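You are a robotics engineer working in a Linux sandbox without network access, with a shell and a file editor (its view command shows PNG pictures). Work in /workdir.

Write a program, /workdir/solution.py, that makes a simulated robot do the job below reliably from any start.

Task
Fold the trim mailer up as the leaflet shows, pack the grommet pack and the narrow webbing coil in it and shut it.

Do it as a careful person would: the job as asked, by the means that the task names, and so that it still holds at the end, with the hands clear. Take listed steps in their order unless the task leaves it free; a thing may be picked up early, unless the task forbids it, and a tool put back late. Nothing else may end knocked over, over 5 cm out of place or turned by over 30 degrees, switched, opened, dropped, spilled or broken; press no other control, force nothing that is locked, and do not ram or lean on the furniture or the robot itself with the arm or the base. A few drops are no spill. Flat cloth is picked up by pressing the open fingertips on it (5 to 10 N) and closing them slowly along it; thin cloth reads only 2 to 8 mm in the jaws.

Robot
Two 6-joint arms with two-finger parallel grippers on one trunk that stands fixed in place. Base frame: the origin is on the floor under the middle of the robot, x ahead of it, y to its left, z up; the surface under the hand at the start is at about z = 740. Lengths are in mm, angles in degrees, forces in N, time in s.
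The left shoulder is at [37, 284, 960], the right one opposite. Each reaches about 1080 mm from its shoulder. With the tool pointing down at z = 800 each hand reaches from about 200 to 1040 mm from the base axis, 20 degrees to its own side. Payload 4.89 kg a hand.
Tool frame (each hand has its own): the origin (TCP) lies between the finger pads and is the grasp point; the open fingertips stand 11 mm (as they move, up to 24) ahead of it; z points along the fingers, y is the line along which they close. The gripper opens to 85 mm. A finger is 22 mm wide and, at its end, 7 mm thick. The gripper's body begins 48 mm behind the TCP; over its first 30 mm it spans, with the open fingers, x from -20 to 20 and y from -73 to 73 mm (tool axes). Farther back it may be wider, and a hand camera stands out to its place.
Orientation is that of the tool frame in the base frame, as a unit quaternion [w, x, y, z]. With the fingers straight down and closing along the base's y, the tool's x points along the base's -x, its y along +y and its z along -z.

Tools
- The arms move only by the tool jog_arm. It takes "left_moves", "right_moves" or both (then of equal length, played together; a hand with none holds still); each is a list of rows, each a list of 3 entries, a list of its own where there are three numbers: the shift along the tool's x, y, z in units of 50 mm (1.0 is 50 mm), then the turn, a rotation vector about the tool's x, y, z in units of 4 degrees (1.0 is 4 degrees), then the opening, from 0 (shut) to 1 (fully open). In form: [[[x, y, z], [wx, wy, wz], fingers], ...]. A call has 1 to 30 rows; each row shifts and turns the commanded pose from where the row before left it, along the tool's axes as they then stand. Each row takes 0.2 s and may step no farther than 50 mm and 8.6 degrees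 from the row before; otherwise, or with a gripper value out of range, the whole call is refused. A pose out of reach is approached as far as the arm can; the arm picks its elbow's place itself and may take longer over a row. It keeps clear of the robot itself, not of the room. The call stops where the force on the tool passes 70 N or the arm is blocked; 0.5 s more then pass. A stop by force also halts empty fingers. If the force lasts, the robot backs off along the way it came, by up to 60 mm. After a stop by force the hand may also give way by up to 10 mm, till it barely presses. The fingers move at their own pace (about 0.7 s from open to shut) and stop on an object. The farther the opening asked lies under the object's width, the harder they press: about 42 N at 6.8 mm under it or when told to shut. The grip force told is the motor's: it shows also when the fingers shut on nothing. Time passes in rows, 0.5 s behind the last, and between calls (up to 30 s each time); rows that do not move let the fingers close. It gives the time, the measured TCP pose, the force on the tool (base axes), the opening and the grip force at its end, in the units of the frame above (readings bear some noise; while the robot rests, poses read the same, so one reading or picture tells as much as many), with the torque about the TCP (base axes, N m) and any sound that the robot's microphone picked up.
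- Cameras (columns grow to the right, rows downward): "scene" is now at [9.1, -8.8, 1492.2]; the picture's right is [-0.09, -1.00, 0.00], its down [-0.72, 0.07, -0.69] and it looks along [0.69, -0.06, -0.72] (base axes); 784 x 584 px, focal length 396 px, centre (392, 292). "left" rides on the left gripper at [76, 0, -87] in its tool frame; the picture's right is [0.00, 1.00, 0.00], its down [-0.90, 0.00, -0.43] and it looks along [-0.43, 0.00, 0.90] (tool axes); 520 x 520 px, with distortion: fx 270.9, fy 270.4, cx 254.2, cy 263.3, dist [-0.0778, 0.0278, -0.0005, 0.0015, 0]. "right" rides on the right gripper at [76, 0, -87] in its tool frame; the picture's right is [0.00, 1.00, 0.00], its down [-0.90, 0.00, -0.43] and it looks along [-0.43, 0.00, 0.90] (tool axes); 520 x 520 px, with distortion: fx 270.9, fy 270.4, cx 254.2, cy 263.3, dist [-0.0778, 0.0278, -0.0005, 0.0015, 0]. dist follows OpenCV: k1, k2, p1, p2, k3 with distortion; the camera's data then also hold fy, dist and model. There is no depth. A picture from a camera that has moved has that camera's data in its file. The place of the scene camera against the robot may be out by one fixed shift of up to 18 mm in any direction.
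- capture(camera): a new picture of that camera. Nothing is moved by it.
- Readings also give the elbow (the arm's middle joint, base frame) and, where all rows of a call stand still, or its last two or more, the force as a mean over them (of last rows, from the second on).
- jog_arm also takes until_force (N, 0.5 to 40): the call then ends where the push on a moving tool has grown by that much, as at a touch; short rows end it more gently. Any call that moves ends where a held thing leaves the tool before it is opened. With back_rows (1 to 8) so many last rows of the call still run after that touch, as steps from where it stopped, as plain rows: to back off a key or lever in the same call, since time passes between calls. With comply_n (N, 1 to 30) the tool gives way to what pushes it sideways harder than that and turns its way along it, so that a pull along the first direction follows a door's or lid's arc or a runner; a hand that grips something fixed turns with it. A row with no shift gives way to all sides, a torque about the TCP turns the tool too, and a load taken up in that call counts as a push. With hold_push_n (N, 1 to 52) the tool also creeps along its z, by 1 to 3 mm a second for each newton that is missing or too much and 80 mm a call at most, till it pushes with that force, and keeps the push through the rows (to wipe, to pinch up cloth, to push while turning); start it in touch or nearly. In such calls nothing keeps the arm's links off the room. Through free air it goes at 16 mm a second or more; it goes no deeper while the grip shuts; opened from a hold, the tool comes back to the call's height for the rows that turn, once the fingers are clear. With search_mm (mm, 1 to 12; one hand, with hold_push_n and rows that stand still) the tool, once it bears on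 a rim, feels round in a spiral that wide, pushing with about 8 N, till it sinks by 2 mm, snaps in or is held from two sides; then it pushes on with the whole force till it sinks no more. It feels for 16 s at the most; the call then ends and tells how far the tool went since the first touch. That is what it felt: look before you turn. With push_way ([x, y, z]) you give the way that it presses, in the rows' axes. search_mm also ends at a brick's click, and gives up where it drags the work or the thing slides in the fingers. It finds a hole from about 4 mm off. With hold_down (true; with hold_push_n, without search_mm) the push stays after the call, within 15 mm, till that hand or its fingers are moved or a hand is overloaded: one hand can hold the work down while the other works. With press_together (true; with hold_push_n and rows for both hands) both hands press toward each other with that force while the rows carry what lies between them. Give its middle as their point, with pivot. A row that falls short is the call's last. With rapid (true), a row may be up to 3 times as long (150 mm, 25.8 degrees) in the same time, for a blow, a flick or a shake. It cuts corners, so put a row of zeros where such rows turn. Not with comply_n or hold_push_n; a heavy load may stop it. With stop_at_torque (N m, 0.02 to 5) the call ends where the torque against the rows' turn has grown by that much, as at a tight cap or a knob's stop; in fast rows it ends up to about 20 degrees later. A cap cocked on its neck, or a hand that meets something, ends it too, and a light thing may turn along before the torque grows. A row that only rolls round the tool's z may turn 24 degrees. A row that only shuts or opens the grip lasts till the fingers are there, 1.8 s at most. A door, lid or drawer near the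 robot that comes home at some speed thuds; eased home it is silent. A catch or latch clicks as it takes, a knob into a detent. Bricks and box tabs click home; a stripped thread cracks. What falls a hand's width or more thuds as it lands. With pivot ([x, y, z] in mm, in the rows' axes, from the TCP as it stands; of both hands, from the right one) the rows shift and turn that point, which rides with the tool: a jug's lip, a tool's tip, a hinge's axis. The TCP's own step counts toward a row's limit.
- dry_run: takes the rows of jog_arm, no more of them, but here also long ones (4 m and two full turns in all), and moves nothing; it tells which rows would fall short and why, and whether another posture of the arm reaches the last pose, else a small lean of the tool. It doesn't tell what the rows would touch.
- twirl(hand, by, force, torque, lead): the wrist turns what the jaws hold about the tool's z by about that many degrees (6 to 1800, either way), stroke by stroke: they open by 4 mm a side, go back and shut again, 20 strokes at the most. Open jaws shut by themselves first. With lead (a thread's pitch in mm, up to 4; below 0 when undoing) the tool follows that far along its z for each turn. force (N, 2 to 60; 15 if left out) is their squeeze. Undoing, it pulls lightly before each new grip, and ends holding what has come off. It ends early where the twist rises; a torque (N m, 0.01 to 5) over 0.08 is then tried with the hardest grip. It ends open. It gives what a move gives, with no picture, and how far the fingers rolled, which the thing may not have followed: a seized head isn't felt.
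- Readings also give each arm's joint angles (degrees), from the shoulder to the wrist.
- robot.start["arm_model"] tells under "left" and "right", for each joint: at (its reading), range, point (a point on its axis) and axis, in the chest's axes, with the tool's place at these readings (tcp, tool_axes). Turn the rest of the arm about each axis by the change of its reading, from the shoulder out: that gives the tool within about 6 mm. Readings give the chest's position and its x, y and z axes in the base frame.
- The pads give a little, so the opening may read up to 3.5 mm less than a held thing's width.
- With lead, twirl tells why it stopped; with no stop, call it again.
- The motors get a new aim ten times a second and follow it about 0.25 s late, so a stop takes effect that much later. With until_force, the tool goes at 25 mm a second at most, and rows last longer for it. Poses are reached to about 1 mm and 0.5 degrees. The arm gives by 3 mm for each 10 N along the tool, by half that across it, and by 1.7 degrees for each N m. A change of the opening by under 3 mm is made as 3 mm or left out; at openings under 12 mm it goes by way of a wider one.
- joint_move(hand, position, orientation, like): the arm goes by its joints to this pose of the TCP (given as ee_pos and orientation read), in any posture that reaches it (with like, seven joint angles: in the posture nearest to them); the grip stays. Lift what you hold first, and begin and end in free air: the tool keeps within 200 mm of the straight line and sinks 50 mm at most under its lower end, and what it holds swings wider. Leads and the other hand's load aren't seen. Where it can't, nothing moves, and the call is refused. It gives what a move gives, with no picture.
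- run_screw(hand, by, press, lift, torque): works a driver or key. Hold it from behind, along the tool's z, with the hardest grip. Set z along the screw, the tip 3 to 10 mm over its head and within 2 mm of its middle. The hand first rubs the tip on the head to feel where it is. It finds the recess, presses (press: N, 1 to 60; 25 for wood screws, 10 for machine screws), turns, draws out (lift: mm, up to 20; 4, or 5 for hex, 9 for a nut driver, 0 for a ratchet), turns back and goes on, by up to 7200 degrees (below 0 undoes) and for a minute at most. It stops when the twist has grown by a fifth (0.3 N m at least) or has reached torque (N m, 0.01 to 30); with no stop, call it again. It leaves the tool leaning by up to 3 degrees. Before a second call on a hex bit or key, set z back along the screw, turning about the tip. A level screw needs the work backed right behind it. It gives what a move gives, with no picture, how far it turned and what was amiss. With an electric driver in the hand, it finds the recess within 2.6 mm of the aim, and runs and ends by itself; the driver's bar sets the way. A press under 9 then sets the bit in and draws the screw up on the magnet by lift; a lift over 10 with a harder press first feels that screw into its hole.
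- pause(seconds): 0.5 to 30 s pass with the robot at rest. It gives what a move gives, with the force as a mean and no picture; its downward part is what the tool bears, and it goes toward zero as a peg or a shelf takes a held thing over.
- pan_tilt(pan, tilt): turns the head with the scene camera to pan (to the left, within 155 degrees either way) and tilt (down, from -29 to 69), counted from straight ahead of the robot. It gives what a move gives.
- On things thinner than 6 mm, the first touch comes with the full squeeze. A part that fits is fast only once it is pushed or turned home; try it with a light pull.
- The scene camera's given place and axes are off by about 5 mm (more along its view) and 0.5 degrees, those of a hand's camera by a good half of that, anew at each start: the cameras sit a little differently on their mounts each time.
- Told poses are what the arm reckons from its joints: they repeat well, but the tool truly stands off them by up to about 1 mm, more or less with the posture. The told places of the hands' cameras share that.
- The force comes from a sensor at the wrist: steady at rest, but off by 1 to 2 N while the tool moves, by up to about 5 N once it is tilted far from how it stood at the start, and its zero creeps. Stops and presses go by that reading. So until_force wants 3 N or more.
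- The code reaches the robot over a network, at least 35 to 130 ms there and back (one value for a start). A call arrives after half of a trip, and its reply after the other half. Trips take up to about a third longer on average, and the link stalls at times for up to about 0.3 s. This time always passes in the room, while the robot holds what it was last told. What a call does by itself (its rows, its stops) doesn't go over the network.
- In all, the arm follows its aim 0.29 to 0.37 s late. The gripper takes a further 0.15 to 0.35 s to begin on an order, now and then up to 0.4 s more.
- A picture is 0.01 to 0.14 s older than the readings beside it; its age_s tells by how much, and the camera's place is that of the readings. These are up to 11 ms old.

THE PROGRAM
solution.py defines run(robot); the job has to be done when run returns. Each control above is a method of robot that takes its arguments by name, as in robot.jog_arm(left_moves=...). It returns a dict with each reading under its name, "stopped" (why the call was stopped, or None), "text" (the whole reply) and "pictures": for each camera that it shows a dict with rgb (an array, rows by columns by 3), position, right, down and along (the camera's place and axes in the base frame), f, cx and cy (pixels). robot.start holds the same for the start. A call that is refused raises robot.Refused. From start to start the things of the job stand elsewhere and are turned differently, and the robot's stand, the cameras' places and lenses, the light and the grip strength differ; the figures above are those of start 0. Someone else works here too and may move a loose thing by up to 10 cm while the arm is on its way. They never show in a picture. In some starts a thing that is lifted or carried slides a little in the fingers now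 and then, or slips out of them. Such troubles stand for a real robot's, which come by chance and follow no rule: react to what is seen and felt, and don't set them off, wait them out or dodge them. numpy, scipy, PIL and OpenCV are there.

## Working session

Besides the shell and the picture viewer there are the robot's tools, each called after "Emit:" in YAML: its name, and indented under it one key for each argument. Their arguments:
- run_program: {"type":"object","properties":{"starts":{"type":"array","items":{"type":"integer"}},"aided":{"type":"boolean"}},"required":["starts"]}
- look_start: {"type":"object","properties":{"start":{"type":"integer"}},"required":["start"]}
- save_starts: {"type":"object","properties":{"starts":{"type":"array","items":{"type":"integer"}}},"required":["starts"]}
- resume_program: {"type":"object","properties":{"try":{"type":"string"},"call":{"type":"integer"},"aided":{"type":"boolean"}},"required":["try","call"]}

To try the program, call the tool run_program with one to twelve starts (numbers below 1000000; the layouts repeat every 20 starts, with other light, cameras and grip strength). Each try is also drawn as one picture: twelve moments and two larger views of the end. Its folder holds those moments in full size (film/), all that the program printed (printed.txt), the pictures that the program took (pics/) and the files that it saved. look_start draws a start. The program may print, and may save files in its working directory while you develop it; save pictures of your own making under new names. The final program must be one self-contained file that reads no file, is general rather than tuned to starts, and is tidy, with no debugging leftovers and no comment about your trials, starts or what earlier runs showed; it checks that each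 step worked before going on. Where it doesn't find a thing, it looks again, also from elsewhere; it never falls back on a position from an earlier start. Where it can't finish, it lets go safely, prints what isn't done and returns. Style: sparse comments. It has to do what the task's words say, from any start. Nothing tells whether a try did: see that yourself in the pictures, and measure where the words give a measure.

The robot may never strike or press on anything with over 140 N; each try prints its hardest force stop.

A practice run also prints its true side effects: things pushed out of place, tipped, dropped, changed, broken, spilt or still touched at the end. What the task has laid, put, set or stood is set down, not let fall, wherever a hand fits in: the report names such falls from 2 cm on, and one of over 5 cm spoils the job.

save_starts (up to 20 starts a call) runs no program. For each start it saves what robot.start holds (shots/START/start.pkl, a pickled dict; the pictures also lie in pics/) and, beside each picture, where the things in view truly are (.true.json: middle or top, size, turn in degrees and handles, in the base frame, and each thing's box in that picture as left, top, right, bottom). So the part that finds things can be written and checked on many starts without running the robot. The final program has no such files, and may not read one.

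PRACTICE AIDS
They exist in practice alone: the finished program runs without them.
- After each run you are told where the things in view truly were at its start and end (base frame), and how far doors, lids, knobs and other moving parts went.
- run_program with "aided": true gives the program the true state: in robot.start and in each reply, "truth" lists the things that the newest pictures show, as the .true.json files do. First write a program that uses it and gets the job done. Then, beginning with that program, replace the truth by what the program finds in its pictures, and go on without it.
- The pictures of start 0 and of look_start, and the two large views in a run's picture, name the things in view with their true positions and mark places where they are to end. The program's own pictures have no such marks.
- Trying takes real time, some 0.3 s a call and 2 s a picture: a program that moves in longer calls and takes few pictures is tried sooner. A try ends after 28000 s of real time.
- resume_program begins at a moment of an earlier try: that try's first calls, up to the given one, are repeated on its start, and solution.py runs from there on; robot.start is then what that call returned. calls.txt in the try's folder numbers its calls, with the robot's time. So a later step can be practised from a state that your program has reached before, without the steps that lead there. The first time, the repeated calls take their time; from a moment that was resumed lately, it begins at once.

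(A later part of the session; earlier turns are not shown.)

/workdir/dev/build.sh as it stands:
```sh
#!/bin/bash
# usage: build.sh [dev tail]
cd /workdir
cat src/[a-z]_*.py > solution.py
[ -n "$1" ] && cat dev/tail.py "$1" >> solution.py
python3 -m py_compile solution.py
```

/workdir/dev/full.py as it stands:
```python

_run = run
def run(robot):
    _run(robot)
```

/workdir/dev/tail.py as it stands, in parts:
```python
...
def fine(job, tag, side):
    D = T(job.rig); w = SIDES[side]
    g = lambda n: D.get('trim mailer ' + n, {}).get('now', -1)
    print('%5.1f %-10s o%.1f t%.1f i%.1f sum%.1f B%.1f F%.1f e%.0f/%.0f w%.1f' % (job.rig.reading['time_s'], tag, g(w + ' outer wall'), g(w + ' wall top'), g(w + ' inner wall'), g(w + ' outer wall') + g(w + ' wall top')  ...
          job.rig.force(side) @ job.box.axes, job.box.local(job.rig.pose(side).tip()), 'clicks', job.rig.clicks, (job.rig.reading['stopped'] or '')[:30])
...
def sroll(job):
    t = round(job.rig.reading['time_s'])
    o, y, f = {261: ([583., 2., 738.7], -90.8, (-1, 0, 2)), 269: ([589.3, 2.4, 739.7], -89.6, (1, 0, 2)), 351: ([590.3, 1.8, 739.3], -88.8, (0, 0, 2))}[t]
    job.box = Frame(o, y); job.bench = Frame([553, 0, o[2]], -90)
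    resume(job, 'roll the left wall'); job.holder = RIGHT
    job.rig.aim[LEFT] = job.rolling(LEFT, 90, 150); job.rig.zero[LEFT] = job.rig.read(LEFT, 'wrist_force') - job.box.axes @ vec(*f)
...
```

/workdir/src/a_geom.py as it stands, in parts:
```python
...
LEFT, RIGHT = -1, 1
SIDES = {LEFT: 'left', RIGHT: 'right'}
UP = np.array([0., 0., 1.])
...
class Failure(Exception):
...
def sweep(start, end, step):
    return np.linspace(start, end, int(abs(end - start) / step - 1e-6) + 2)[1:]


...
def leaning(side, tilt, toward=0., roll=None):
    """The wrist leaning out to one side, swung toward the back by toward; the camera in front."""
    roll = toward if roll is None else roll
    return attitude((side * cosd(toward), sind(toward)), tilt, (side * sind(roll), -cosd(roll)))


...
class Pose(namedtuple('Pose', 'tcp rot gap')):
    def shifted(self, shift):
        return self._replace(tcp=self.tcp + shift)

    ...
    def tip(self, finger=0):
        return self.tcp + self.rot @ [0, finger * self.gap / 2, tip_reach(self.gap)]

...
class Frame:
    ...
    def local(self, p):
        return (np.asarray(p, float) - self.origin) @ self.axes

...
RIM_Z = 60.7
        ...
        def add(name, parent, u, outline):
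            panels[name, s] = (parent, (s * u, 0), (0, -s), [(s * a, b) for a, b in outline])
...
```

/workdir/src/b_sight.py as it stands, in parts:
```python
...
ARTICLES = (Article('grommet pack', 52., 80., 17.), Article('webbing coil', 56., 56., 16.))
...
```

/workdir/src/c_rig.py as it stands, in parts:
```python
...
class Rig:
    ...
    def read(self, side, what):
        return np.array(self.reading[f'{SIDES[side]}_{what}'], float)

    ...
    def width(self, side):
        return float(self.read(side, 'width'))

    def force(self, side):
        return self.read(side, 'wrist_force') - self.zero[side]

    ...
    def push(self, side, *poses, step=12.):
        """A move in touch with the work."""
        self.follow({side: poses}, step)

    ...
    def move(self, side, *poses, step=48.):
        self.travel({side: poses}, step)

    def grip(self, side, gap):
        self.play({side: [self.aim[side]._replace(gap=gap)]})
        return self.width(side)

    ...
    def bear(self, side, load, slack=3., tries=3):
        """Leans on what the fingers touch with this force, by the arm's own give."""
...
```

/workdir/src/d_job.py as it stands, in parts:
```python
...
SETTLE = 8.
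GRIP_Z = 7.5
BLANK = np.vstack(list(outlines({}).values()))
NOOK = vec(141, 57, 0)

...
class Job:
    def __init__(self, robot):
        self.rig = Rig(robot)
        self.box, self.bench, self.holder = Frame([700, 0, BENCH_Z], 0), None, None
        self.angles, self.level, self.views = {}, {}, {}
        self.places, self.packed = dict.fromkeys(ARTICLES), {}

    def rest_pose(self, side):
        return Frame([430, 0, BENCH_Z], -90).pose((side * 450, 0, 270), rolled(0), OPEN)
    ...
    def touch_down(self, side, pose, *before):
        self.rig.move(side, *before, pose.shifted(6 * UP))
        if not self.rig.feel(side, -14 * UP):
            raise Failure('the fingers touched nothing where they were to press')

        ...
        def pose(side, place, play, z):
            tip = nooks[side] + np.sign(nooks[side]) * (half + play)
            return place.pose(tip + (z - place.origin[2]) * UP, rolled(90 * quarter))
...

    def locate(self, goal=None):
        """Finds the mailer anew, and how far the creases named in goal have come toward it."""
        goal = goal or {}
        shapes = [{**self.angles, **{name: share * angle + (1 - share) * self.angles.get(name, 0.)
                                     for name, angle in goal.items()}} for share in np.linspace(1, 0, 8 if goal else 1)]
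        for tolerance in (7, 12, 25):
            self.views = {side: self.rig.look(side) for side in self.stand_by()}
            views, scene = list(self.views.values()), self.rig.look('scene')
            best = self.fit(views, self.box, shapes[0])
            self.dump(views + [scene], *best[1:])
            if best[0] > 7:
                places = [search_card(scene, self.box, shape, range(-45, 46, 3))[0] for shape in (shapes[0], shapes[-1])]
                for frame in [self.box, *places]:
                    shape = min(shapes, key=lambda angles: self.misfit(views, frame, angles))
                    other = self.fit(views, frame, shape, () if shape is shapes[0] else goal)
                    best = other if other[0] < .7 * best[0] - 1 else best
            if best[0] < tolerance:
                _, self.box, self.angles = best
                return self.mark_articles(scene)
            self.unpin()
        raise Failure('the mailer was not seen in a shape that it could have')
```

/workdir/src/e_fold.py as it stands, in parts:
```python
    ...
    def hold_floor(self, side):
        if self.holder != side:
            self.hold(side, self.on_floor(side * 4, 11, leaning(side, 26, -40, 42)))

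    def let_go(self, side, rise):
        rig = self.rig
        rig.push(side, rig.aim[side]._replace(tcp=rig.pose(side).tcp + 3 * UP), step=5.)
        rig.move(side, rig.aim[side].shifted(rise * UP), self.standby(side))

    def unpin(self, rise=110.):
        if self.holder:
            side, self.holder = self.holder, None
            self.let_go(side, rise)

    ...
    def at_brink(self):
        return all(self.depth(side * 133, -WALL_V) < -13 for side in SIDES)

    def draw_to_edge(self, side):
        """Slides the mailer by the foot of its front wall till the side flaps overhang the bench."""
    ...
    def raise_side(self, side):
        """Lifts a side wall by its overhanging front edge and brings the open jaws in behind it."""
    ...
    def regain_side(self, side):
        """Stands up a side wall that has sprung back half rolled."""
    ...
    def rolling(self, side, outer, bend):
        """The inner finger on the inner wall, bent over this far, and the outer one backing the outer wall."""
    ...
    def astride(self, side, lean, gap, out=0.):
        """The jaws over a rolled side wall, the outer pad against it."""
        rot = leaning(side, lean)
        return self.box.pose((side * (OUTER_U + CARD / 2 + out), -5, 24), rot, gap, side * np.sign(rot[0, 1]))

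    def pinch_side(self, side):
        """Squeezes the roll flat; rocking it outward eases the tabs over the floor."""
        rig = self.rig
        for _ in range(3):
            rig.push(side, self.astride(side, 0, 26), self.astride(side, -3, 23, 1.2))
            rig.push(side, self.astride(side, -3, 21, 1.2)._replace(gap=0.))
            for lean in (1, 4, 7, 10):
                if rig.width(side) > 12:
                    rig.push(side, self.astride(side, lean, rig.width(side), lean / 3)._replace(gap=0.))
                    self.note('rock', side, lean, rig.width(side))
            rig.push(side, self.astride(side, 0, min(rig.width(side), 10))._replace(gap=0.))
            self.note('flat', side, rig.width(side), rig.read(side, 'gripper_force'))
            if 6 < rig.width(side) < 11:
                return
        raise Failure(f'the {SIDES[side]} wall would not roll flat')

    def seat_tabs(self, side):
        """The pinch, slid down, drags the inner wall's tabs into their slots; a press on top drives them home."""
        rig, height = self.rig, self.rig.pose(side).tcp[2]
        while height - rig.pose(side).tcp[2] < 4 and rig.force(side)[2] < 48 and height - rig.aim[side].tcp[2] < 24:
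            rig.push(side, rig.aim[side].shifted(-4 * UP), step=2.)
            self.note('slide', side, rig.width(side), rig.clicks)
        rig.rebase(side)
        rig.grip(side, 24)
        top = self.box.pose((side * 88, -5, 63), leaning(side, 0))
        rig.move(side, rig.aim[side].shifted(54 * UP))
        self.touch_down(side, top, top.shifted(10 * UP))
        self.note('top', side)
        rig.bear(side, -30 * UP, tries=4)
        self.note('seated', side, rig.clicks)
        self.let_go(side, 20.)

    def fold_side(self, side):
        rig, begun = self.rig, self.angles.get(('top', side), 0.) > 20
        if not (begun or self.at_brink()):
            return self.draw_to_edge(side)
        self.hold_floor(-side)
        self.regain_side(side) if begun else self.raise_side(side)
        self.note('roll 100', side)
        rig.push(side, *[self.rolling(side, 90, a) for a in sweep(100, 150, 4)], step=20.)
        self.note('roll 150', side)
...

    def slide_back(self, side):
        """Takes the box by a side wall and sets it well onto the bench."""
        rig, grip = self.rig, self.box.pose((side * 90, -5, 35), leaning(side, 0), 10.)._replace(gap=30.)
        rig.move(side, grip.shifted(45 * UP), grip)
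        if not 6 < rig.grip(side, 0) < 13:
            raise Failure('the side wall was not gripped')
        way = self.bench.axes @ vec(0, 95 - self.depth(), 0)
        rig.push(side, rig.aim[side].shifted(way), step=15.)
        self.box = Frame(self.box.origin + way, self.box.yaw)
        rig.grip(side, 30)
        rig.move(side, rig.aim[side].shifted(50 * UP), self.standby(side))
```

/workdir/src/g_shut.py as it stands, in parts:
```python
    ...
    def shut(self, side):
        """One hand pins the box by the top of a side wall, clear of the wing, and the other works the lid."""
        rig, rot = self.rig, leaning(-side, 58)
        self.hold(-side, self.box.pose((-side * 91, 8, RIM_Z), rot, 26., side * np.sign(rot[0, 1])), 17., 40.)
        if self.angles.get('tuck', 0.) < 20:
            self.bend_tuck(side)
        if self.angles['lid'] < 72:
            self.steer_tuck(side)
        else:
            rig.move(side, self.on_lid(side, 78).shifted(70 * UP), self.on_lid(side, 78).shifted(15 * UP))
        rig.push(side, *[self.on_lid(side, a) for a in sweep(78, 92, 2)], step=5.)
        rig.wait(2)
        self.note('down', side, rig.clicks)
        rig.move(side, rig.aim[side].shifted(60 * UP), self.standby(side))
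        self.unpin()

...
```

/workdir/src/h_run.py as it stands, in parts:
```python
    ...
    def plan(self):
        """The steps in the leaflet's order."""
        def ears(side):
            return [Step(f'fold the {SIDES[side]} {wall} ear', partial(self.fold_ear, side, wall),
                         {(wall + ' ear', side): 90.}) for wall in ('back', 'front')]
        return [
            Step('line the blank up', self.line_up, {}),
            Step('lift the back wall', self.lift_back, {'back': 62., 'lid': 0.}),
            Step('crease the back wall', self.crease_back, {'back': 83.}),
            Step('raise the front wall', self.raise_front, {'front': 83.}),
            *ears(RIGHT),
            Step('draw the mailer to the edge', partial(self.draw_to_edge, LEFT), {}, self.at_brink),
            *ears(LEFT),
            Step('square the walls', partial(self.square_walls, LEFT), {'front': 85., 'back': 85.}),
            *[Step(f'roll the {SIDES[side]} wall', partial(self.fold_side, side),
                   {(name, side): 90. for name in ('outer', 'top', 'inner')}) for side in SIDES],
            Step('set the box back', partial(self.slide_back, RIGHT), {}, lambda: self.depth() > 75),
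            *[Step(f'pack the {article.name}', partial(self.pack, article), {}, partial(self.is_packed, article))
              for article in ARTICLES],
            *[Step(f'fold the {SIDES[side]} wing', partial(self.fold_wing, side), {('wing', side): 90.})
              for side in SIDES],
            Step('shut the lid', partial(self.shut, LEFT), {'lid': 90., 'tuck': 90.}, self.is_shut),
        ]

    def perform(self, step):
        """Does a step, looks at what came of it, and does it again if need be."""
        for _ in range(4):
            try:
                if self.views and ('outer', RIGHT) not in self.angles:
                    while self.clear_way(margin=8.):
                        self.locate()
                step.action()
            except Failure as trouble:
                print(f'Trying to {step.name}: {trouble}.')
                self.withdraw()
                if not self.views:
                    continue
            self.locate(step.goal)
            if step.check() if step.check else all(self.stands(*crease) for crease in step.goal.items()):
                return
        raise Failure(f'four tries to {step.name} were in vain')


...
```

```bash
cd /workdir; cat src/a_geom.py
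```

```text
"""Folds a roll-end mailer from its flat blank, packs two articles in it and shuts it."""
from collections import Counter, namedtuple
from functools import partial

import cv2
import numpy as np
from scipy.optimize import least_squares
from scipy.spatial.transform import Rotation

LEFT, RIGHT = -1, 1
SIDES = {LEFT: 'left', RIGHT: 'right'}
UP = np.array([0., 0., 1.])
OPEN = 85.
CARD = 2.8
BENCH_Z, BENCH_DEPTH = 740., 390.


class Failure(Exception):
    pass


def vec(*a):
    return np.array(a, float)


def unit(a):
    a = np.asarray(a, float)
    return a / np.linalg.norm(a)


def sind(a):
    return np.sin(np.radians(a))


def cosd(a):
    return np.cos(np.radians(a))


def wrap(a, period=360.):
    return (a + period / 2) % period - period / 2


def sweep(start, end, step):
    return np.linspace(start, end, int(abs(end - start) / step - 1e-6) + 2)[1:]


def spin(axis, angle):
    return Rotation.from_rotvec(unit(axis) * np.radians(angle)).as_matrix()


def turn_between(a, b):
    return Rotation.from_matrix(a.T @ b).as_rotvec()


def heading(angle):
    return vec(cosd(angle), sind(angle), 0)


def attitude(lean=(1, 0), tilt=0., camera=(0, -1)):
    """Tool axes, the wrist leaning by tilt toward lean and the camera on the side named."""
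    upright = np.column_stack([unit([*camera, 0]), np.cross(-UP, unit([*camera, 0])), -UP])
    return spin(np.cross(UP, [*lean, 0]), tilt) @ upright


def leaning(side, tilt, toward=0., roll=None):
    """The wrist leaning out to one side, swung toward the back by toward; the camera in front."""
    roll = toward if roll is None else roll
    return attitude((side * cosd(toward), sind(toward)), tilt, (side * sind(roll), -cosd(roll)))


def tip_reach(gap):
    """How far the fingertips stand ahead of the TCP."""
    return np.sqrt(57.5 ** 2 - (gap / 2 - 5.7) ** 2) - 33.


class Pose(namedtuple('Pose', 'tcp rot gap')):
    def shifted(self, shift):
        return self._replace(tcp=self.tcp + shift)

    def backed(self, way):
        return self.shifted(-way * self.rot[:, 2])

    def tip(self, finger=0):
        return self.tcp + self.rot @ [0, finger * self.gap / 2, tip_reach(self.gap)]

    def hulls(self):
        """The gripper as convex parts: two for each finger, and last the body with the camera."""
        def section(xs, ys, z):
            return [(x, y, z) for x in xs for y in ys]
        tip, half, parts = tip_reach(self.gap), self.gap / 2, []
        for s in (1, -1):
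            knee = section((-14, 14), (s * (half - 1), s * (half + 30)), tip - 45)
            parts += [knee + section((-12, 12), (s * (half - 1), s * (half + 11)), tip),
                      knee + section((-20, 20), (0, s * 73), -70)]
        parts.append(section((-56, 102), (-45, 45), -80) + section((-56, 60), (-45, 45), -220))
        return [self.tcp + np.array(part) @ self.rot.T for part in parts]


class Frame:
    """A place on the bench. For the mailer: u to the right, v toward the lid, z up from the bench."""

    def __init__(self, origin, yaw):
        self.origin, self.yaw = np.array(origin, float), wrap(yaw)
        self.axes = spin(UP, yaw)

    def point(self, p):
        return self.origin + np.asarray(p, float) @ self.axes.T

    def local(self, p):
        return (np.asarray(p, float) - self.origin) @ self.axes

    def pose(self, tip, rot, gap=0., finger=0):
        """The pose that puts the point between the fingertips, or the tip of one pad, at tip."""
        rot = self.axes @ rot
        return Pose(self.point(tip) - rot @ [0, finger * gap / 2, tip_reach(gap)], rot, gap)


# The die cut: each panel's parent, a point and the way of its crease, and its outline.
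WALL_V, LID_V, TUCK_V = 56.4, 114., 223.8
OUTER_U, TOP_U, INNER_U, END_U, EAR_U, WING_U = 93.4, 151.3, 158.1, 212., 89.9, 81.9
RIM_Z = 60.7


def mirrored(half):
    return half + [(-u, v) for u, v in half[::-1]]


def die_cut():
    panels = {
        'base': (None, None, None, mirrored([(OUTER_U, -WALL_V), (OUTER_U, WALL_V)])),
        'front': ('base', (0, -WALL_V), (-1, 0), mirrored(
            [(EAR_U, -WALL_V), (EAR_U, -113), (10.5, -113), (9, -107.5), (4.5, -103.5)])),
        'back': ('base', (0, WALL_V), (1, 0), mirrored([(EAR_U, WALL_V), (EAR_U, LID_V)])),
        'lid': ('back', (0, LID_V), (1, 0), mirrored([(WING_U, LID_V), (WING_U, TUCK_V)])),
        'tuck': ('lid', (0, TUCK_V), (1, 0), mirrored(
            [(76.5, TUCK_V), (76.5, 254), (74, 264), (66, 272), (56, 275)])),
    }
    ear = [(EAR_U, 59), (137, 59), (141, 63), (141, 95.5), (116, 109), (EAR_U, 111)]
    for s in (LEFT, RIGHT):
        def add(name, parent, u, outline):
            panels[name, s] = (parent, (s * u, 0), (0, -s), [(s * a, b) for a, b in outline])
        add('front ear', 'front', EAR_U, [(u, -v) for u, v in ear])
        add('back ear', 'back', EAR_U, ear)
        add('outer', 'base', OUTER_U, [(OUTER_U, -57), (TOP_U, -57), (TOP_U, 57), (OUTER_U, 57)])
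        add('top', ('outer', s), TOP_U, [(TOP_U, -53), (INNER_U, -53), (INNER_U, 53), (TOP_U, 53)])
        add('inner', ('top', s), INNER_U, [
            (INNER_U, -53), (END_U, -49.8), (END_U, -40), (215, -38), (215, -21), (END_U, -19),
            (END_U, 19), (215, 21), (215, 38), (END_U, 40), (END_U, 49.8), (INNER_U, 53)])
        add('wing', 'lid', WING_U, [(WING_U, 116.5), (89, 118), (97, 123), (107, 133), (118, 147),
                                    (129.5, 164), (129.5, 200), (WING_U, 216.5)])
    return panels


PANELS = die_cut()


def fold(angles):
    """For each panel the turn and shift that take its flat place to its folded one."""
    placed = {}
    for name, (parent, point, way, _) in PANELS.items():
        if parent is None:
            placed[name] = np.eye(3), vec(0, 0, CARD / 2)
            continue
        rot, shift = placed[parent]
        bend, point = spin([*way, 0], angles.get(name, 0.)), vec(*point, 0)
        placed[name] = rot @ bend, shift + rot @ (point - bend @ point)
    return placed


def outlines(angles):
    return {name: np.pad(PANELS[name][3], ((0, 0), (0, 1))) @ rot.T + shift
            for name, (rot, shift) in fold(angles).items()}


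def spot_on(panel, spot, angles):
    """Where a point of the flat blank lies once folded, and how its panel is turned."""
    rot, shift = fold(angles)[panel]
    return rot @ vec(*spot, 0) + shift, rot


def standoff(rot, normal, finger=0):
    """How far from a face the tip of one pad, or of both when shut, is as the finger touches it."""
    corners = [(x * a, y * b, z) for x, y, z in ((11, 7, 0), (7.5, 12.5, -7), (11, 7, -10))
               for a in (1, -1) for b in ((0, finger) if finger else (1, -1))]
    return -(corners @ rot.T @ normal).min()
```

```bash
cd /workdir; cp -r src /tmp/src_bak3; python3 - <<'E'
import re
p='src/e_fold.py'; s=open(p).read()
a=s.index('    def pinch_side(self, side):'); b=s.index('    def slide_back(self, side):')
s=s[:a]+'''    def pinch_side(self, side):
        """Squeezes the roll flat; rocking it outward eases the tabs over the floor."""
        rig = self.rig

        def pinch(lean, width, out):
            rig.push(side, self.astride(side, lean, width, out)._replace(gap=PINCH))
        rig.push(side, self.astride(side, 0, 26), self.astride(side, -3, 23, 1.2))
        pinch(-3, 21, 1.2)
        for lean in (1, 4, 7, 10):
            if rig.width(side) > 12:
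                pinch(lean, rig.width(side), lean / 3)
                self.note('rock', side, lean, rig.width(side))
        pinch(0, min(rig.width(side), 10), 0)
        self.note('flat', side, rig.width(side), rig.read(side, 'gripper_force'))
        return 6 < rig.width(side) < 11

    def latch_side(self, side):
        """Slides the pinch down, which drags the inner wall's tabs into their slots with a click."""
        rig, clicks = self.rig, self.rig.clicks
        for _ in range(4):
            if self.pinch_side(side):
                start = rig.pose(side).tcp[2]
                while start - rig.pose(side).tcp[2] < 4 and rig.force(side)[2] < 55 and start - rig.aim[side].tcp[2] < 28:
                    rig.push(side, rig.aim[side].shifted(-3 * UP), step=2.)
                    self.note('slide', side, rig.width(side), rig.clicks)
                rig.push(side, rig.aim[side]._replace(tcp=rig.pose(side).tcp - 3 * UP))
                self.note('eased', side)
                if rig.clicks > clicks:
                    self.latched.add(side)
                    break
        rig.grip(side, 24)
        self.note('opened', side)
        rig.move(side, rig.aim[side].shifted(54 * UP))

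    def seat_side(self, side):
        """A press on top drives the tabs home; a wall that is not latched gives way under it."""
        rig, top = self.rig, self.box.pose((side * 88, -5, 63), leaning(side, 0))
        self.touch_down(side, top, top.shifted(10 * UP))
        self.note('top', side)
        firm = rig.bear(side, -30 * UP, tries=4) > 18 and self.box.local(rig.pose(side).tip())[2] > RIM_Z - 6
        self.note('seated', side, rig.clicks)
        self.let_go(side, 20. if firm else 70.)
        if not firm:
            self.latched.discard(side)
            raise Failure(f'the {SIDES[side]} wall did not latch')
        self.seated.add(side)

    def fold_side(self, side):
        rig, begun = self.rig, self.angles.get(('top', side), 0.) > 20
        if not (begun or self.at_brink()):
            return self.draw_to_edge(side)
        self.hold_floor(-side)
        if side not in self.latched:
            self.regain_side(side) if begun else self.raise_side(side)
            self.note('roll 100', side)
            rig.push(side, *[self.rolling(side, 90, a) for a in sweep(100, 150, 4)], step=20.)
            self.note('roll 150', side)
            self.latch_side(side)
        self.seat_side(side)
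        self.unpin()
        self.angles.update(front=88., back=88.)

'''+s[b:]
open(p,'w').write(s)
p='src/d_job.py'; s=open(p).read()
s=s.replace("GRIP_Z = 7.5\n","GRIP_Z = 7.5\nPINCH = 5.5\n")
s=s.replace("        self.places, self.packed = dict.fromkeys(ARTICLES), {}\n","        self.places, self.packed = dict.fromkeys(ARTICLES), {}\n        self.latched, self.seated = set(), set()\n")
s=s.replace("def locate(self, goal=None):","def locate(self, goal=None, in_doubt=False):").replace("            if best[0] > 7:\n","            if best[0] > 7 or in_doubt:\n")
open(p,'w').write(s)
p='src/h_run.py'; s=open(p).read()
s=s.replace("""{(name, side): 90. for name in ('outer', 'top', 'inner')}) for side in SIDES],""","""{(name, side): 90. for name in ('outer', 'top', 'inner')}, partial(self.is_seated, side))
              for side in SIDES],""")
s=s.replace("""                if not self.views:
                    continue
            self.locate(step.goal)
""","""                if not self.views:
                    continue
                self.locate(step.goal, in_doubt=True)
            else:
                self.locate(step.goal)
""")
open(p,'w').write(s)
p='src/e_fold.py'; s=open(p).read()
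s=s.replace("""    def slide_back(self, side):""","""    def is_seated(self, side):
        return side in self.seated

    def slide_back(self, side):""")
open(p,'w').write(s)
E
cat > dev/e1.py <<'E'
@guarded
def run(job, rig):
    sroll(job)
    job.latch_side(LEFT); fine(job, 'latched', LEFT)
    job.seat_side(LEFT); fine(job, 'seated', LEFT)
E
dev/build.sh dev/e1.py
```

```text
(no output)
```

Emit:
resume_program:
  try: "049_start203"
  call: 139
  aided: true

```text
start 203: the program ran to its end; ended at 296 s after 21 calls; force stops 0; side effects: to box is still touched; picture: runs/057_start203/film.png
truly, at the start (base frame, mm): trim mailer middle [705.0, -85.0, 741.0], turned -101.0 degrees; grommet pack middle [851.0, -490.0, 748.0], turned -106.0 degrees; trim mailer inside top [709.0, -85.0, 743.0], turned -101.0 degrees; narrow webbing coil middle [878.0, 192.0, 748.0], turned -110.0 degrees; trim mailer left front ear middle [643.0, 44.0, 741.0], turned to -0.0 degrees (shut 90.0, open 0.0); trim mailer left inner wall middle [739.0, 99.0, 741.0], turned to 0.0 degrees (shut 90.0, open 0.0); trim mailer left wall top middle [733.0, 68.0, 741.0], turned to 0.0 degrees (shut 90.0, open 0.0); trim mailer right inner wall middle [670.0, -268.0, 741.0], turned to 0.0 degrees (shut 90.0, open 0.0); trim mailer left outer wall middle [727.0, 36.0, 741.0], turned to -0.0 degrees (shut 90.0, open 0.0); trim mailer right wall top middle [676.0, -237.0, 741.0], turned to 0.0 degrees (shut 90.0, open 0.0); trim mailer right outer wall middle [682.0, -205.0, 741.0], turned to -0.0 degrees (shut 90.0, open 0.0); trim mailer front wall middle [621.0, -69.0, 741.0], turned to 0.0 degrees (shut 90.0, open 0.0); trim mailer right front ear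 middle [601.0, -182.0, 741.0], turned to -0.0 degrees (shut 90.0, open 0.0); trim mailer left back ear middle [809.0, 13.0, 741.0], turned to 0.0 degrees (shut 90.0, open 0.0); trim mailer right back ear middle [766.0, -213.0, 741.0], turned to 0.0 degrees (shut 90.0, open 0.0); trim mailer right lid wing middle [853.0, -218.0, 741.0], turned to 0.0 degrees (shut 90.0, open 0.0)
truly, at the end (base frame, mm): trim mailer middle [591.0, 1.0, 741.0], turned -90.0 degrees; trim mailer inside top [595.0, 1.0, 743.0], turned -90.0 degrees; narrow webbing coil middle [878.0, 192.0, 748.0], turned -110.0 degrees; trim mailer back wall middle [649.0, 1.0, 771.0], turned to 87.9 degrees (shut 90.0, open 0.0); trim mailer front wall middle [534.0, 0.0, 770.0], turned to 87.9 degrees (shut 90.0, open 0.0); trim mailer right back ear middle [624.0, -89.0, 770.0], turned to 88.8 degrees (shut 90.0, open 0.0); trim mailer right front ear middle [559.0, -89.0, 770.0], turned to 90.8 degrees (shut 90.0, open 0.0); trim mailer left inner wall middle [591.0, 87.0, 771.0], turned to 86.8 degrees (shut 90.0, open 0.0); trim mailer lid middle [651.0, 1.0, 854.0], turned to 0.3 degrees (shut 90.0, open 0.0); trim mailer left outer wall middle [591.0, 94.0, 771.0], turned to 89.5 degrees (shut 90.0, open 0.0); trim mailer left back ear middle [623.0, 91.0, 770.0], turned to 89.5 degrees (shut 90.0, open 0.0); trim mailer left wall top middle [591.0, 91.0, 799.0], turned to 92.5 degrees (shut 90.0, open 0.0); trim mailer left front ear middle [558.0, 91.0, 770.0], turned to 89.5 degrees (shut 90.0, open 0.0); trim mailer right outer wall middle [592.0, -122.0, 741.0], turned to 0.0 degrees (shut 90.0, open 0.0); trim mailer right lid wing middle [652.0, -102.0, 855.0], turned to 1.2 degrees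 (shut 90.0, open 0.0); trim mailer right wall top middle [592.0, -154.0, 742.0], turned to 0.0 degrees (shut 90.0, open 0.0)
truly, parts that move: trim mailer left front ear turns from 90 (shut) to 0 (open) degrees: -0 at the start, -11.2 to 160.5 on the way, 89.5 at the end; trim mailer left inner wall turns from 90 (shut) to 0 (open) degrees: 0 at the start, 0 to 113.5 on the way, 86.8 at the end; trim mailer left wall top turns from 90 (shut) to 0 (open) degrees: 0 at the start, 0 to 93.7 on the way, 92.5 at the end; trim mailer right inner wall turns from 90 (shut) to 0 (open) degrees: 0 at the start, 0 to 0.1 on the way, 0 at the end; trim mailer left outer wall turns from 90 (shut) to 0 (open) degrees: -0 at the start, -0 to 90.5 on the way, 89.5 at the end; trim mailer right wall top turns from 90 (shut) to 0 (open) degrees: 0 at the start, 0 to 0.1 on the way, 0 at the end; trim mailer right outer wall turns from 90 (shut) to 0 (open) degrees: -0 at the start, -0 to 0.1 on the way, 0 at the end; trim mailer front wall turns from 90 (shut) to 0 (open) degrees: 0 at the start, 0 to 140.2 on the way, 87.9 at the end
273.1 flat 9.2 27.0 | B=84 F=84 LBe=90 LFe=90 Li=114 Lo=90 Lt=66 RBe=89 RFe=91 | 591,1 y-89 | L(5,3,1) R(1,-4,33) [-88.8  -4.7  25.3]  
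274.3 slide 9.2 0 | B=84 F=84 LBe=90 LFe=90 Li=114 Lo=90 Lt=66 RBe=89 RFe=91 | 591,1 y-89 | L(3,0,10) R(1,-4,32) [-88.9  -4.7  25.3]  
275.5 slide 9.2 0 | B=84 F=84 LBe=90 LFe=90 Li=113 Lo=90 Lt=66 RBe=89 RFe=91 | 591,1 y-89 | L(1,-1,17) R(1,-3,32) [-88.9  -4.6  25.3]  
276.6 slide 9.2 0 | B=84 F=84 LBe=90 LFe=90 Li=113 Lo=90 Lt=67 RBe=89 RFe=91 | 591,1 y-89 | L(1,-3,21) R(1,-3,32) [-88.9  -4.6  25.3]  
277.8 slide 9.2 0 | B=84 F=84 LBe=90 LFe=90 Li=112 Lo=90 Lt=68 RBe=89 RFe=91 | 591,1 y-89 | L(0,-4,28) R(1,-3,31) [-88.9  -4.5  25.1]  
279.0 slide 9.7 2 | B=84 F=84 LBe=90 LFe=90 Li=100 Lo=90 Lt=80 RBe=89 RFe=91 | 591,1 y-89 | L(-1,-6,32) R(0,-2,31) [-88.9  -4.5  23.7] ['heard: click, click'] 
280.2 slide 9.7 2 | B=87 F=87 LBe=90 LFe=90 Li=98 Lo=90 Lt=83 RBe=89 RFe=91 | 591,1 y-89 | L(-2,-7,37) R(1,-2,31) [-89.   -4.   22.2]  
281.3 slide 9.7 2 | B=88 F=88 LBe=90 LFe=90 Li=96 Lo=90 Lt=84 RBe=89 RFe=91 | 591,1 y-90 | L(-1,-6,38) R(1,-2,31) [-88.9  -3.2  19.3]  
282.5 eased | B=88 F=88 LBe=90 LFe=90 Li=96 Lo=90 Lt=84 RBe=89 RFe=91 | 591,1 y-90 | L(-1,1,6) R(1,-3,32) [-89.   -3.1  19. ]  
284.3 opened | B=88 F=88 LBe=90 LFe=90 Li=96 Lo=90 Lt=83 RBe=89 RFe=91 | 591,1 y-90 | L(-0,1,-0) R(1,-3,32) [-88.9  -3.   19.2]  
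285.5 latched    o89.5 t83.1 i96.1 sum268.7 B87.7 F87.7 e90/90 w24.4 [0. 0. 0.] [-90.1  -3.7  70.9] clicks 2 
288.4 top | B=88 F=88 LBe=90 LFe=90 Li=96 Lo=90 Lt=83 RBe=89 RFe=91 | 591,1 y-90 | L(1,-0,-0) R(1,-3,33) [-87.   -4.5  61.9]  stopped in row 6 (left hand): the force on the too
292.7 seated 2 | B=88 F=88 LBe=90 LFe=90 Li=87 Lo=90 Lt=94 RBe=89 RFe=91 | 591,1 y-90 | L(-0,-0,30) R(1,-2,31) [-85.6  -4.5  59.9]  
296.1 seated     o89.5 t92.5 i86.8 sum268.8 B87.9 F87.9 e90/90 w0.0 [0. 0. 0.] [-239.9  -39.9  150.8] clicks 2
```

```bash
cd /workdir; for s in 200 201 202 204 207 208 209; do echo == $s; grep -E 'steered|freed|down [0-9]|^[0-9. ]+lid |DONE shut|margin|FAIL|resumed' runs/056_start$s/log.txt | sed -E 's/ ?[LR][BF]e=[0-9]+//g; s/ ?[LR][iot]=[0-9]+//g; s/\| [0-9]+,-?[0-9]+ y-?[0-9]+ //; s/ [gn][0-9]+,-?[0-9]+,[0-9]+//g' | cut -c1-170; done
```

```text
== 200
resumed after stopped in row 2 (left hand): the held t
margin -1 17
514.0 steered 40.2 | B=90 F=90 Llidwg=88 lid=67 Rlidwg=88 tuck=120 | L(-1,-4,6) R(-1,0,17) [  0.2 -20.3  78.3]  
515.6 freed | B=91 F=90 Llidwg=88 lid=74 Rlidwg=88 tuck=101 | L(0,2,3) R(-1,-0,18) [ -0.5 -30.7  75.1]  
520.2 down 4 | B=91 F=89 Llidwg=89 lid=88 Rlidwg=89 tuck=91 | L(0,-0,3) R(-1,0,18) [ -0.8 -32.9  68.2]  
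527.0 lid [0.5, 0.5, 3.0, 10.1] | Llidwg=89 lid=88 Rlidwg=89 tuck=91 | L(-1,0,-0) R(0,0,0)   
527.0 DONE shut the lid | Llidwg=89 lid=88 Rlidwg=89 tuck=91 | L(-1,0,-0) R(0,0,0)   
== 201
margin -1 21
510.2 steered 39.6 | B=88 F=90 Llidwg=88 lid=73 Rlidwg=88 tuck=115 | L(-0,-5,1) R(0,0,18) [  0.1 -21.7  76.7]  
511.9 freed | B=91 F=89 Llidwg=88 lid=75 Rlidwg=89 tuck=101 | L(-1,2,2) R(0,-0,18) [  0.1 -31.5  75.2]  
516.6 down 4 | B=91 F=89 Llidwg=89 lid=89 Rlidwg=89 tuck=91 | L(-1,0,3) R(0,-0,18) [ -0.1 -33.1  68.7]  
523.8 lid [1.5, 1.5, 5.4, 15.8] | Llidwg=89 lid=89 Rlidwg=89 tuck=91 | L(0,-0,0) R(0,0,0)   
523.8 DONE shut the lid | Llidwg=89 lid=89 Rlidwg=89 tuck=91 | L(0,-0,0) R(0,0,0)   
== 202
margin -1 20
533.9 steered 40.3 | B=89 F=90 Llidwg=88 lid=68 Rlidwg=88 tuck=121 | L(-0,-5,5) R(1,-1,17) [  0.3 -20.2  78. ]  
535.6 freed | B=91 F=89 Llidwg=88 lid=74 Rlidwg=88 tuck=101 | L(0,0,4) R(1,-1,17) [  0.3 -31.4  75.2]  
540.5 down 4 | B=91 F=89 Llidwg=89 lid=88 Rlidwg=89 tuck=92 | L(-1,-1,4) R(1,-1,17) [ -0.  -33.3  68.3]  
547.5 lid [0.9, 0.9, 7.4, 19.5] | Llidwg=89 lid=88 Rlidwg=89 tuck=92 | L(0,-0,0) R(0,0,0)   
547.5 DONE shut the lid | Llidwg=89 lid=88 Rlidwg=89 tuck=92 | L(0,-0,0) R(0,0,0)   
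== 204
resumed after stopped in row 13 (left hand): the held 
resumed after stopped in row 9 (right hand): the held 
margin -1 25
608.2 steered 40.8 | B=89 F=90 Llidwg=88 lid=70 Rlidwg=89 tuck=118 | L(-1,-4,4) R(1,1,16) [  0.5 -20.8  76.5]  
610.0 freed | B=91 F=89 Llidwg=88 lid=75 Rlidwg=89 tuck=101 | L(-0,2,3) R(0,0,17) [  0.7 -31.   74.3]  
614.8 down 4 | B=91 F=89 Llidwg=89 lid=89 Rlidwg=89 tuck=91 | L(0,0,3) R(1,1,16) [  0.5 -32.6  67.7]  
621.9 lid [2.6, 2.6, 5.3, 12.1] | Llidwg=89 lid=89 Rlidwg=89 tuck=91 | L(-0,-0,0) R(0,0,0)   
621.9 DONE shut the lid | Llidwg=89 lid=89 Rlidwg=89 tuck=91 | L(-0,-0,0) R(0,0,0)   
== 207
margin -1 17
507.7 steered 40.0 | B=88 F=90 Llidwg=88 lid=73 Rlidwg=89 tuck=116 | L(0,-3,2) R(1,1,16) [  0.  -21.9  76.6]  
509.6 freed | B=91 F=89 Llidwg=88 lid=74 Rlidwg=89 tuck=101 | L(1,3,2) R(-0,1,16) [ -0.  -31.6  74.6]  
514.4 down 4 | B=91 F=89 Llidwg=89 lid=89 Rlidwg=89 tuck=91 | L(0,1,3) R(0,1,16) [ -0.1 -33.7  67.8]  
521.8 lid [0.9, 0.9, 2.2, 7.0] | Llidwg=89 lid=89 Rlidwg=89 tuck=91 | L(-0,0,0) R(0,0,0)   
521.8 DONE shut the lid | Llidwg=89 lid=89 Rlidwg=89 tuck=91 | L(-0,0,0) R(0,0,0)   
== 208
resumed after stopped in row 2 (right hand): the held 
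margin -1 18
495.2 steered 39.9 | B=89 F=90 Llidwg=88 lid=69 Rlidwg=88 tuck=120 | L(-3,-1,2) R(-1,0,17) [ -0.  -20.1  77.8]  
496.9 freed | B=91 F=90 Llidwg=88 lid=74 Rlidwg=88 tuck=101 | L(-2,3,2) R(-1,-0,17) [ -0.1 -30.6  75.3]  
501.6 down 4 | B=91 F=89 Llidwg=89 lid=88 Rlidwg=89 tuck=92 | L(-0,1,3) R(-1,0,17) [ -0.  -32.3  68.5]  
508.4 lid [2.0, 2.0, 4.0, 11.6] | Llidwg=89 lid=88 Rlidwg=89 tuck=92 | L(1,-0,-0) R(0,0,0)   
508.4 DONE shut the lid | Llidwg=89 lid=88 Rlidwg=89 tuck=92 | L(1,-0,-0) R(0,0,0)   
== 209
resumed after stopped in row 2 (left hand): the held t
margin -1 19
536.6 steered 40.4 | B=90 F=90 Llidwg=88 lid=68 Rlidwg=88 tuck=120 | L(0,-2,3) R(-0,2,16) [ -0.2 -21.4  77.5]  
538.3 freed | B=91 F=90 Llidwg=88 lid=74 Rlidwg=88 tuck=102 | L(0,3,2) R(0,1,17) [ -0.1 -31.6  75.1]  
542.9 down 4 | B=91 F=89 Llidwg=89 lid=89 Rlidwg=89 tuck=91 | L(0,0,4) R(-0,1,17) [  0.  -34.2  67.5]  
549.8 lid [2.4, 2.4, 8.8, 20.0] | Llidwg=89 lid=89 Rlidwg=89 tuck=91 | L(0,0,1) R(0,0,0)   
549.8 DONE shut the lid | Llidwg=89 lid=89 Rlidwg=89 tuck=91 | L(0,0,1) R(0,0,0)   
```

```bash
cd /workdir; sed -i 's/sweep(78, 92, 2)/sweep(78, 93, 2)/' src/g_shut.py; dev/build.sh dev/full.py; nproc
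```

```text
2
```

Emit:
run_program:
  starts: [205,206,210,211,212,213,214,215,216,217,218,219]
  aided: true

```text
start 205: the program ran to its end; ended at 531 s after 317 calls; force stops 0; side effects: none; picture: runs/058_start205/film.png
truly, at the start (base frame, mm): trim mailer middle [690.0, 30.0, 741.0], turned -90.0 degrees; grommet pack middle [751.0, -246.0, 748.0], turned 20.0 degrees; trim mailer inside top [694.0, 30.0, 743.0], turned -90.0 degrees; narrow webbing coil middle [818.0, 324.0, 748.0], turned -70.0 degrees; trim mailer left front ear middle [606.0, 145.0, 741.0], turned to -0.0 degrees (shut 90.0, open 0.0); trim mailer left inner wall middle [691.0, 216.0, 741.0], turned to 0.0 degrees (shut 90.0, open 0.0); trim mailer left wall top middle [691.0, 185.0, 741.0], turned to 0.0 degrees (shut 90.0, open 0.0); trim mailer left outer wall middle [691.0, 152.0, 741.0], turned to -0.0 degrees (shut 90.0, open 0.0); trim mailer right inner wall middle [689.0, -157.0, 741.0], turned to 0.0 degrees (shut 90.0, open 0.0); trim mailer right wall top middle [690.0, -125.0, 741.0], turned to 0.0 degrees (shut 90.0, open 0.0); trim mailer right front ear middle [606.0, -85.0, 741.0], turned to -0.0 degrees (shut 90.0, open 0.0); trim mailer front wall middle [605.0, 30.0, 741.0], turned to 0.0 degrees (shut 90.0, open 0.0); trim mailer right outer wall middle [690.0, -93.0, 741.0], turned to -0.0 degrees (shut 90.0, open 0.0); trim mailer left back ear middle [775.0, 144.0, 741.0], turned to 0.0 degrees (shut 90.0, open 0.0); trim mailer right back ear middle [774.0, -85.0, 741.0], turned to 0.0 degrees (shut 90.0, open 0.0); trim mailer back wall middle [776.0, 29.0, 741.0], turned to -0.0 degrees (shut 90.0, open 0.0)
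truly, at the end (base frame, mm): trim mailer middle [654.0, 6.0, 741.0], turned -89.0 degrees; trim mailer right wall top middle [656.0, -84.0, 799.0], turned to 92.2 degrees (shut 90.0, open 0.0); trim mailer left wall top middle [653.0, 96.0, 799.0], turned to 91.8 degrees (shut 90.0, open 0.0); trim mailer right outer wall middle [656.0, -88.0, 771.0], turned to 89.5 degrees (shut 90.0, open 0.0); trim mailer left outer wall middle [653.0, 99.0, 771.0], turned to 89.5 degrees (shut 90.0, open 0.0); trim mailer right lid wing middle [655.0, -77.0, 778.0], turned to 88.8 degrees (shut 90.0, open 0.0); trim mailer right inner wall middle [656.0, -81.0, 771.0], turned to 87.1 degrees (shut 90.0, open 0.0); trim mailer left lid wing middle [652.0, 88.0, 778.0], turned to 88.8 degrees (shut 90.0, open 0.0); trim mailer left inner wall middle [653.0, 92.0, 771.0], turned to 87.5 degrees (shut 90.0, open 0.0); trim mailer lid middle [655.0, 6.0, 800.0], turned to 88.7 degrees (shut 90.0, open 0.0); trim mailer tuck flap middle [600.0, 5.0, 774.0], turned to 90.8 degrees (shut 90.0, open 0.0); trim mailer front wall middle [597.0, 5.0, 770.0], turned to 89.2 degrees (shut 90.0, open 0.0); trim mailer back wall middle [710.0, 7.0, 771.0], turned to 91.1 degrees (shut 90.0, open 0.0)
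truly, parts that move: trim mailer left front ear turns from 90 (shut) to 0 (open) degrees: -0 at the start, -7.7 to 159.8 on the way, 89.5 at the end; trim mailer left inner wall turns from 90 (shut) to 0 (open) degrees: 0 at the start, 0 to 110.5 on the way, 87.5 at the end; trim mailer left wall top turns from 90 (shut) to 0 (open) degrees: 0 at the start, 0 to 93.4 on the way, 91.8 at the end; trim mailer left outer wall turns from 90 (shut) to 0 (open) degrees: -0 at the start, -0 to 90.6 on the way, 89.5 at the end; trim mailer right inner wall turns from 90 (shut) to 0 (open) degrees: 0 at the start, 0 to 109.3 on the way, 87.1 at the end; trim mailer right wall top turns from 90 (shut) to 0 (open) degrees: 0 at the start, 0 to 99.4 on the way, 92.2 at the end; trim mailer right front ear turns from 90 (shut) to 0 (open) degrees: -0 at the start, -7.7 to 159 on the way, 89.5 at the end; trim mailer front wall turns from 90 (shut) to 0 (open) degrees: 0 at the start, -3 to 138.5 on the way, 89.2 at the end

start 206: the program ran to its end; ended at 490 s after 300 calls; force stops 0; side effects: none; picture: runs/058_start206/film.png
truly, at the start (base frame, mm): trim mailer middle [683.0, 57.0, 741.0], turned -96.0 degrees; grommet pack middle [725.0, -352.0, 748.0], turned -121.0 degrees; trim mailer inside top [687.0, 57.0, 743.0], turned -96.0 degrees; narrow webbing coil middle [827.0, 286.0, 748.0], turned 138.0 degrees; trim mailer right front ear middle [588.0, -49.0, 741.0], turned to -0.0 degrees (shut 90.0, open 0.0); trim mailer right inner wall middle [665.0, -129.0, 741.0], turned to 0.0 degrees (shut 90.0, open 0.0); trim mailer right wall top middle [668.0, -97.0, 741.0], turned to 0.0 degrees (shut 90.0, open 0.0); trim mailer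 left front ear middle [611.0, 180.0, 741.0], turned to -0.0 degrees (shut 90.0, open 0.0); trim mailer left wall top middle [699.0, 211.0, 741.0], turned to 0.0 degrees (shut 90.0, open 0.0); trim mailer left inner wall middle [702.0, 243.0, 741.0], turned to 0.0 degrees (shut 90.0, open 0.0); trim mailer left outer wall middle [695.0, 179.0, 741.0], turned to -0.0 degrees (shut 90.0, open 0.0); trim mailer right outer wall middle [671.0, -65.0, 741.0], turned to -0.0 degrees (shut 90.0, open 0.0); trim mailer left back ear middle [778.0, 163.0, 741.0], turned to 0.0 degrees (shut 90.0, open 0.0); trim mailer front wall middle [598.0, 65.0, 741.0], turned to 0.0 degrees (shut 90.0, open 0.0); trim mailer right back ear middle [756.0, -66.0, 741.0], turned to 0.0 degrees (shut 90.0, open 0.0); trim mailer back wall middle [768.0, 48.0, 741.0], turned to -0.0 degrees (shut 90.0, open 0.0)
truly, at the end (base frame, mm): trim mailer left wall top middle [652.0, 93.0, 799.0], turned to 91.3 degrees (shut 90.0, open 0.0); trim mailer right wall top middle [659.0, -87.0, 799.0], turned to 91.5 degrees (shut 90.0, open 0.0); trim mailer left outer wall middle [652.0, 97.0, 771.0], turned to 89.5 degrees (shut 90.0, open 0.0); trim mailer right outer wall middle [660.0, -90.0, 771.0], turned to 89.5 degrees (shut 90.0, open 0.0); trim mailer left lid wing middle [652.0, 85.0, 777.0], turned to 88.9 degrees (shut 90.0, open 0.0); trim mailer right lid wing middle [659.0, -79.0, 777.0], turned to 88.9 degrees (shut 90.0, open 0.0); trim mailer left inner wall middle [652.0, 89.0, 771.0], turned to 88.0 degrees (shut 90.0, open 0.0); trim mailer right inner wall middle [659.0, -83.0, 771.0], turned to 87.8 degrees (shut 90.0, open 0.0); trim mailer lid middle [656.0, 3.0, 798.0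], turned to 90.3 degrees (shut 90.0, open 0.0); trim mailer tuck flap middle [602.0, 1.0, 771.0], turned to 89.3 degrees (shut 90.0, open 0.0); trim mailer front wall middle [599.0, 1.0, 770.0], turned to 89.2 degrees (shut 90.0, open 0.0); trim mailer back wall middle [712.0, 5.0, 771.0], turned to 91.2 degrees (shut 90.0, open 0.0)
truly, parts that move: trim mailer right front ear turns from 90 (shut) to 0 (open) degrees: -0 at the start, -9.3 to 158.2 on the way, 89.5 at the end; trim mailer right inner wall turns from 90 (shut) to 0 (open) degrees: 0 at the start, 0 to 108.9 on the way, 87.8 at the end; trim mailer right wall top turns from 90 (shut) to 0 (open) degrees: 0 at the start, 0 to 98.7 on the way, 91.5 at the end; trim mailer left front ear turns from 90 (shut) to 0 (open) degrees: -0 at the start, -9.3 to 158.3 on the way, 89.5 at the end; trim mailer left wall top turns from 90 (shut) to 0 (open) degrees: 0 at the start, 0 to 93.5 on the way, 91.3 at the end; trim mailer left inner wall turns from 90 (shut) to 0 (open) degrees: 0 at the start, 0 to 109.1 on the way, 88 at the end; trim mailer left outer wall turns from 90 (shut) to 0 (open) degrees: -0 at the start, -0 to 90.6 on the way, 89.5 at the end; trim mailer right outer wall turns from 90 (shut) to 0 (open) degrees: -0 at the start, -0 to 90.5 on the way, 89.5 at the end

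start 210: the program ran to its end; ended at 526 s after 305 calls; force stops 0; side effects: none; picture: runs/058_start210/film.png
truly, at the start (base frame, mm): trim mailer middle [726.0, 7.0, 741.0], turned -100.0 degrees; grommet pack middle [918.0, -275.0, 748.0], turned -109.0 degrees; trim mailer inside top [730.0, 6.0, 743.0], turned -100.0 degrees; narrow webbing coil middle [861.0, 225.0, 748.0], turned -125.0 degrees; trim mailer right inner wall middle [695.0, -177.0, 741.0], turned to 0.0 degrees (shut 90.0, open 0.0); trim mailer right wall top middle [700.0, -146.0, 741.0], turned to 0.0 degrees (shut 90.0, open 0.0); trim mailer right outer wall middle [705.0, -114.0, 741.0], turned to -0.0 degrees (shut 90.0, open 0.0); trim mailer right front ear middle [624.0, -92.0, 741.0], turned to -0.0 degrees (shut 90.0, open 0.0); trim mailer left front ear middle [662.0, 134.0, 741.0], turned to -0.0 degrees (shut 90.0, open 0.0); trim mailer right back ear middle [790.0, -120.0, 741.0], turned to 0.0 degrees (shut 90.0, open 0.0); trim mailer left inner wall middle [757.0, 191.0, 741.0], turned to 0.0 degrees (shut 90.0, open 0.0); trim mailer left wall top middle [752.0, 159.0, 741.0], turned to 0.0 degrees (shut 90.0, open 0.0); trim mailer left outer wall middle [746.0, 128.0, 741.0], turned to -0.0 degrees (shut 90.0, open 0.0); trim mailer right lid wing middle [876.0, -124.0, 741.0], turned to 0.0 degrees (shut 90.0, open 0.0); trim mailer front wall middle [642.0, 21.0, 741.0], turned to 0.0 degrees (shut 90.0, open 0.0); trim mailer left back ear middle [828.0, 106.0, 741.0], turned to 0.0 degrees (shut 90.0, open 0.0)
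truly, at the end (base frame, mm): trim mailer middle [658.0, 3.0, 741.0], turned -90.0 degrees; trim mailer left wall top middle [659.0, 93.0, 799.0], turned to 91.8 degrees (shut 90.0, open 0.0); trim mailer right wall top middle [657.0, -87.0, 799.0], turned to 91.7 degrees (shut 90.0, open 0.0); trim mailer right outer wall middle [657.0, -90.0, 771.0], turned to 89.5 degrees (shut 90.0, open 0.0); trim mailer left outer wall middle [659.0, 97.0, 771.0], turned to 89.5 degrees (shut 90.0, open 0.0); trim mailer left lid wing middle [658.0, 86.0, 778.0], turned to 88.9 degrees (shut 90.0, open 0.0); trim mailer right lid wing middle [657.0, -79.0, 778.0], turned to 88.8 degrees (shut 90.0, open 0.0); trim mailer left inner wall middle [659.0, 89.0, 771.0], turned to 87.5 degrees (shut 90.0, open 0.0); trim mailer right inner wall middle [657.0, -83.0, 771.0], turned to 87.6 degrees (shut 90.0, open 0.0); trim mailer lid middle [658.0, 3.0, 800.0], turned to 88.8 degrees (shut 90.0, open 0.0); trim mailer tuck flap middle [604.0, 3.0, 774.0], turned to 90.8 degrees (shut 90.0, open 0.0); trim mailer front wall middle [601.0, 4.0, 770.0], turned to 89.2 degrees (shut 90.0, open 0.0); trim mailer back wall middle [714.0, 3.0, 771.0], turned to 91.2 degrees (shut 90.0, open 0.0)
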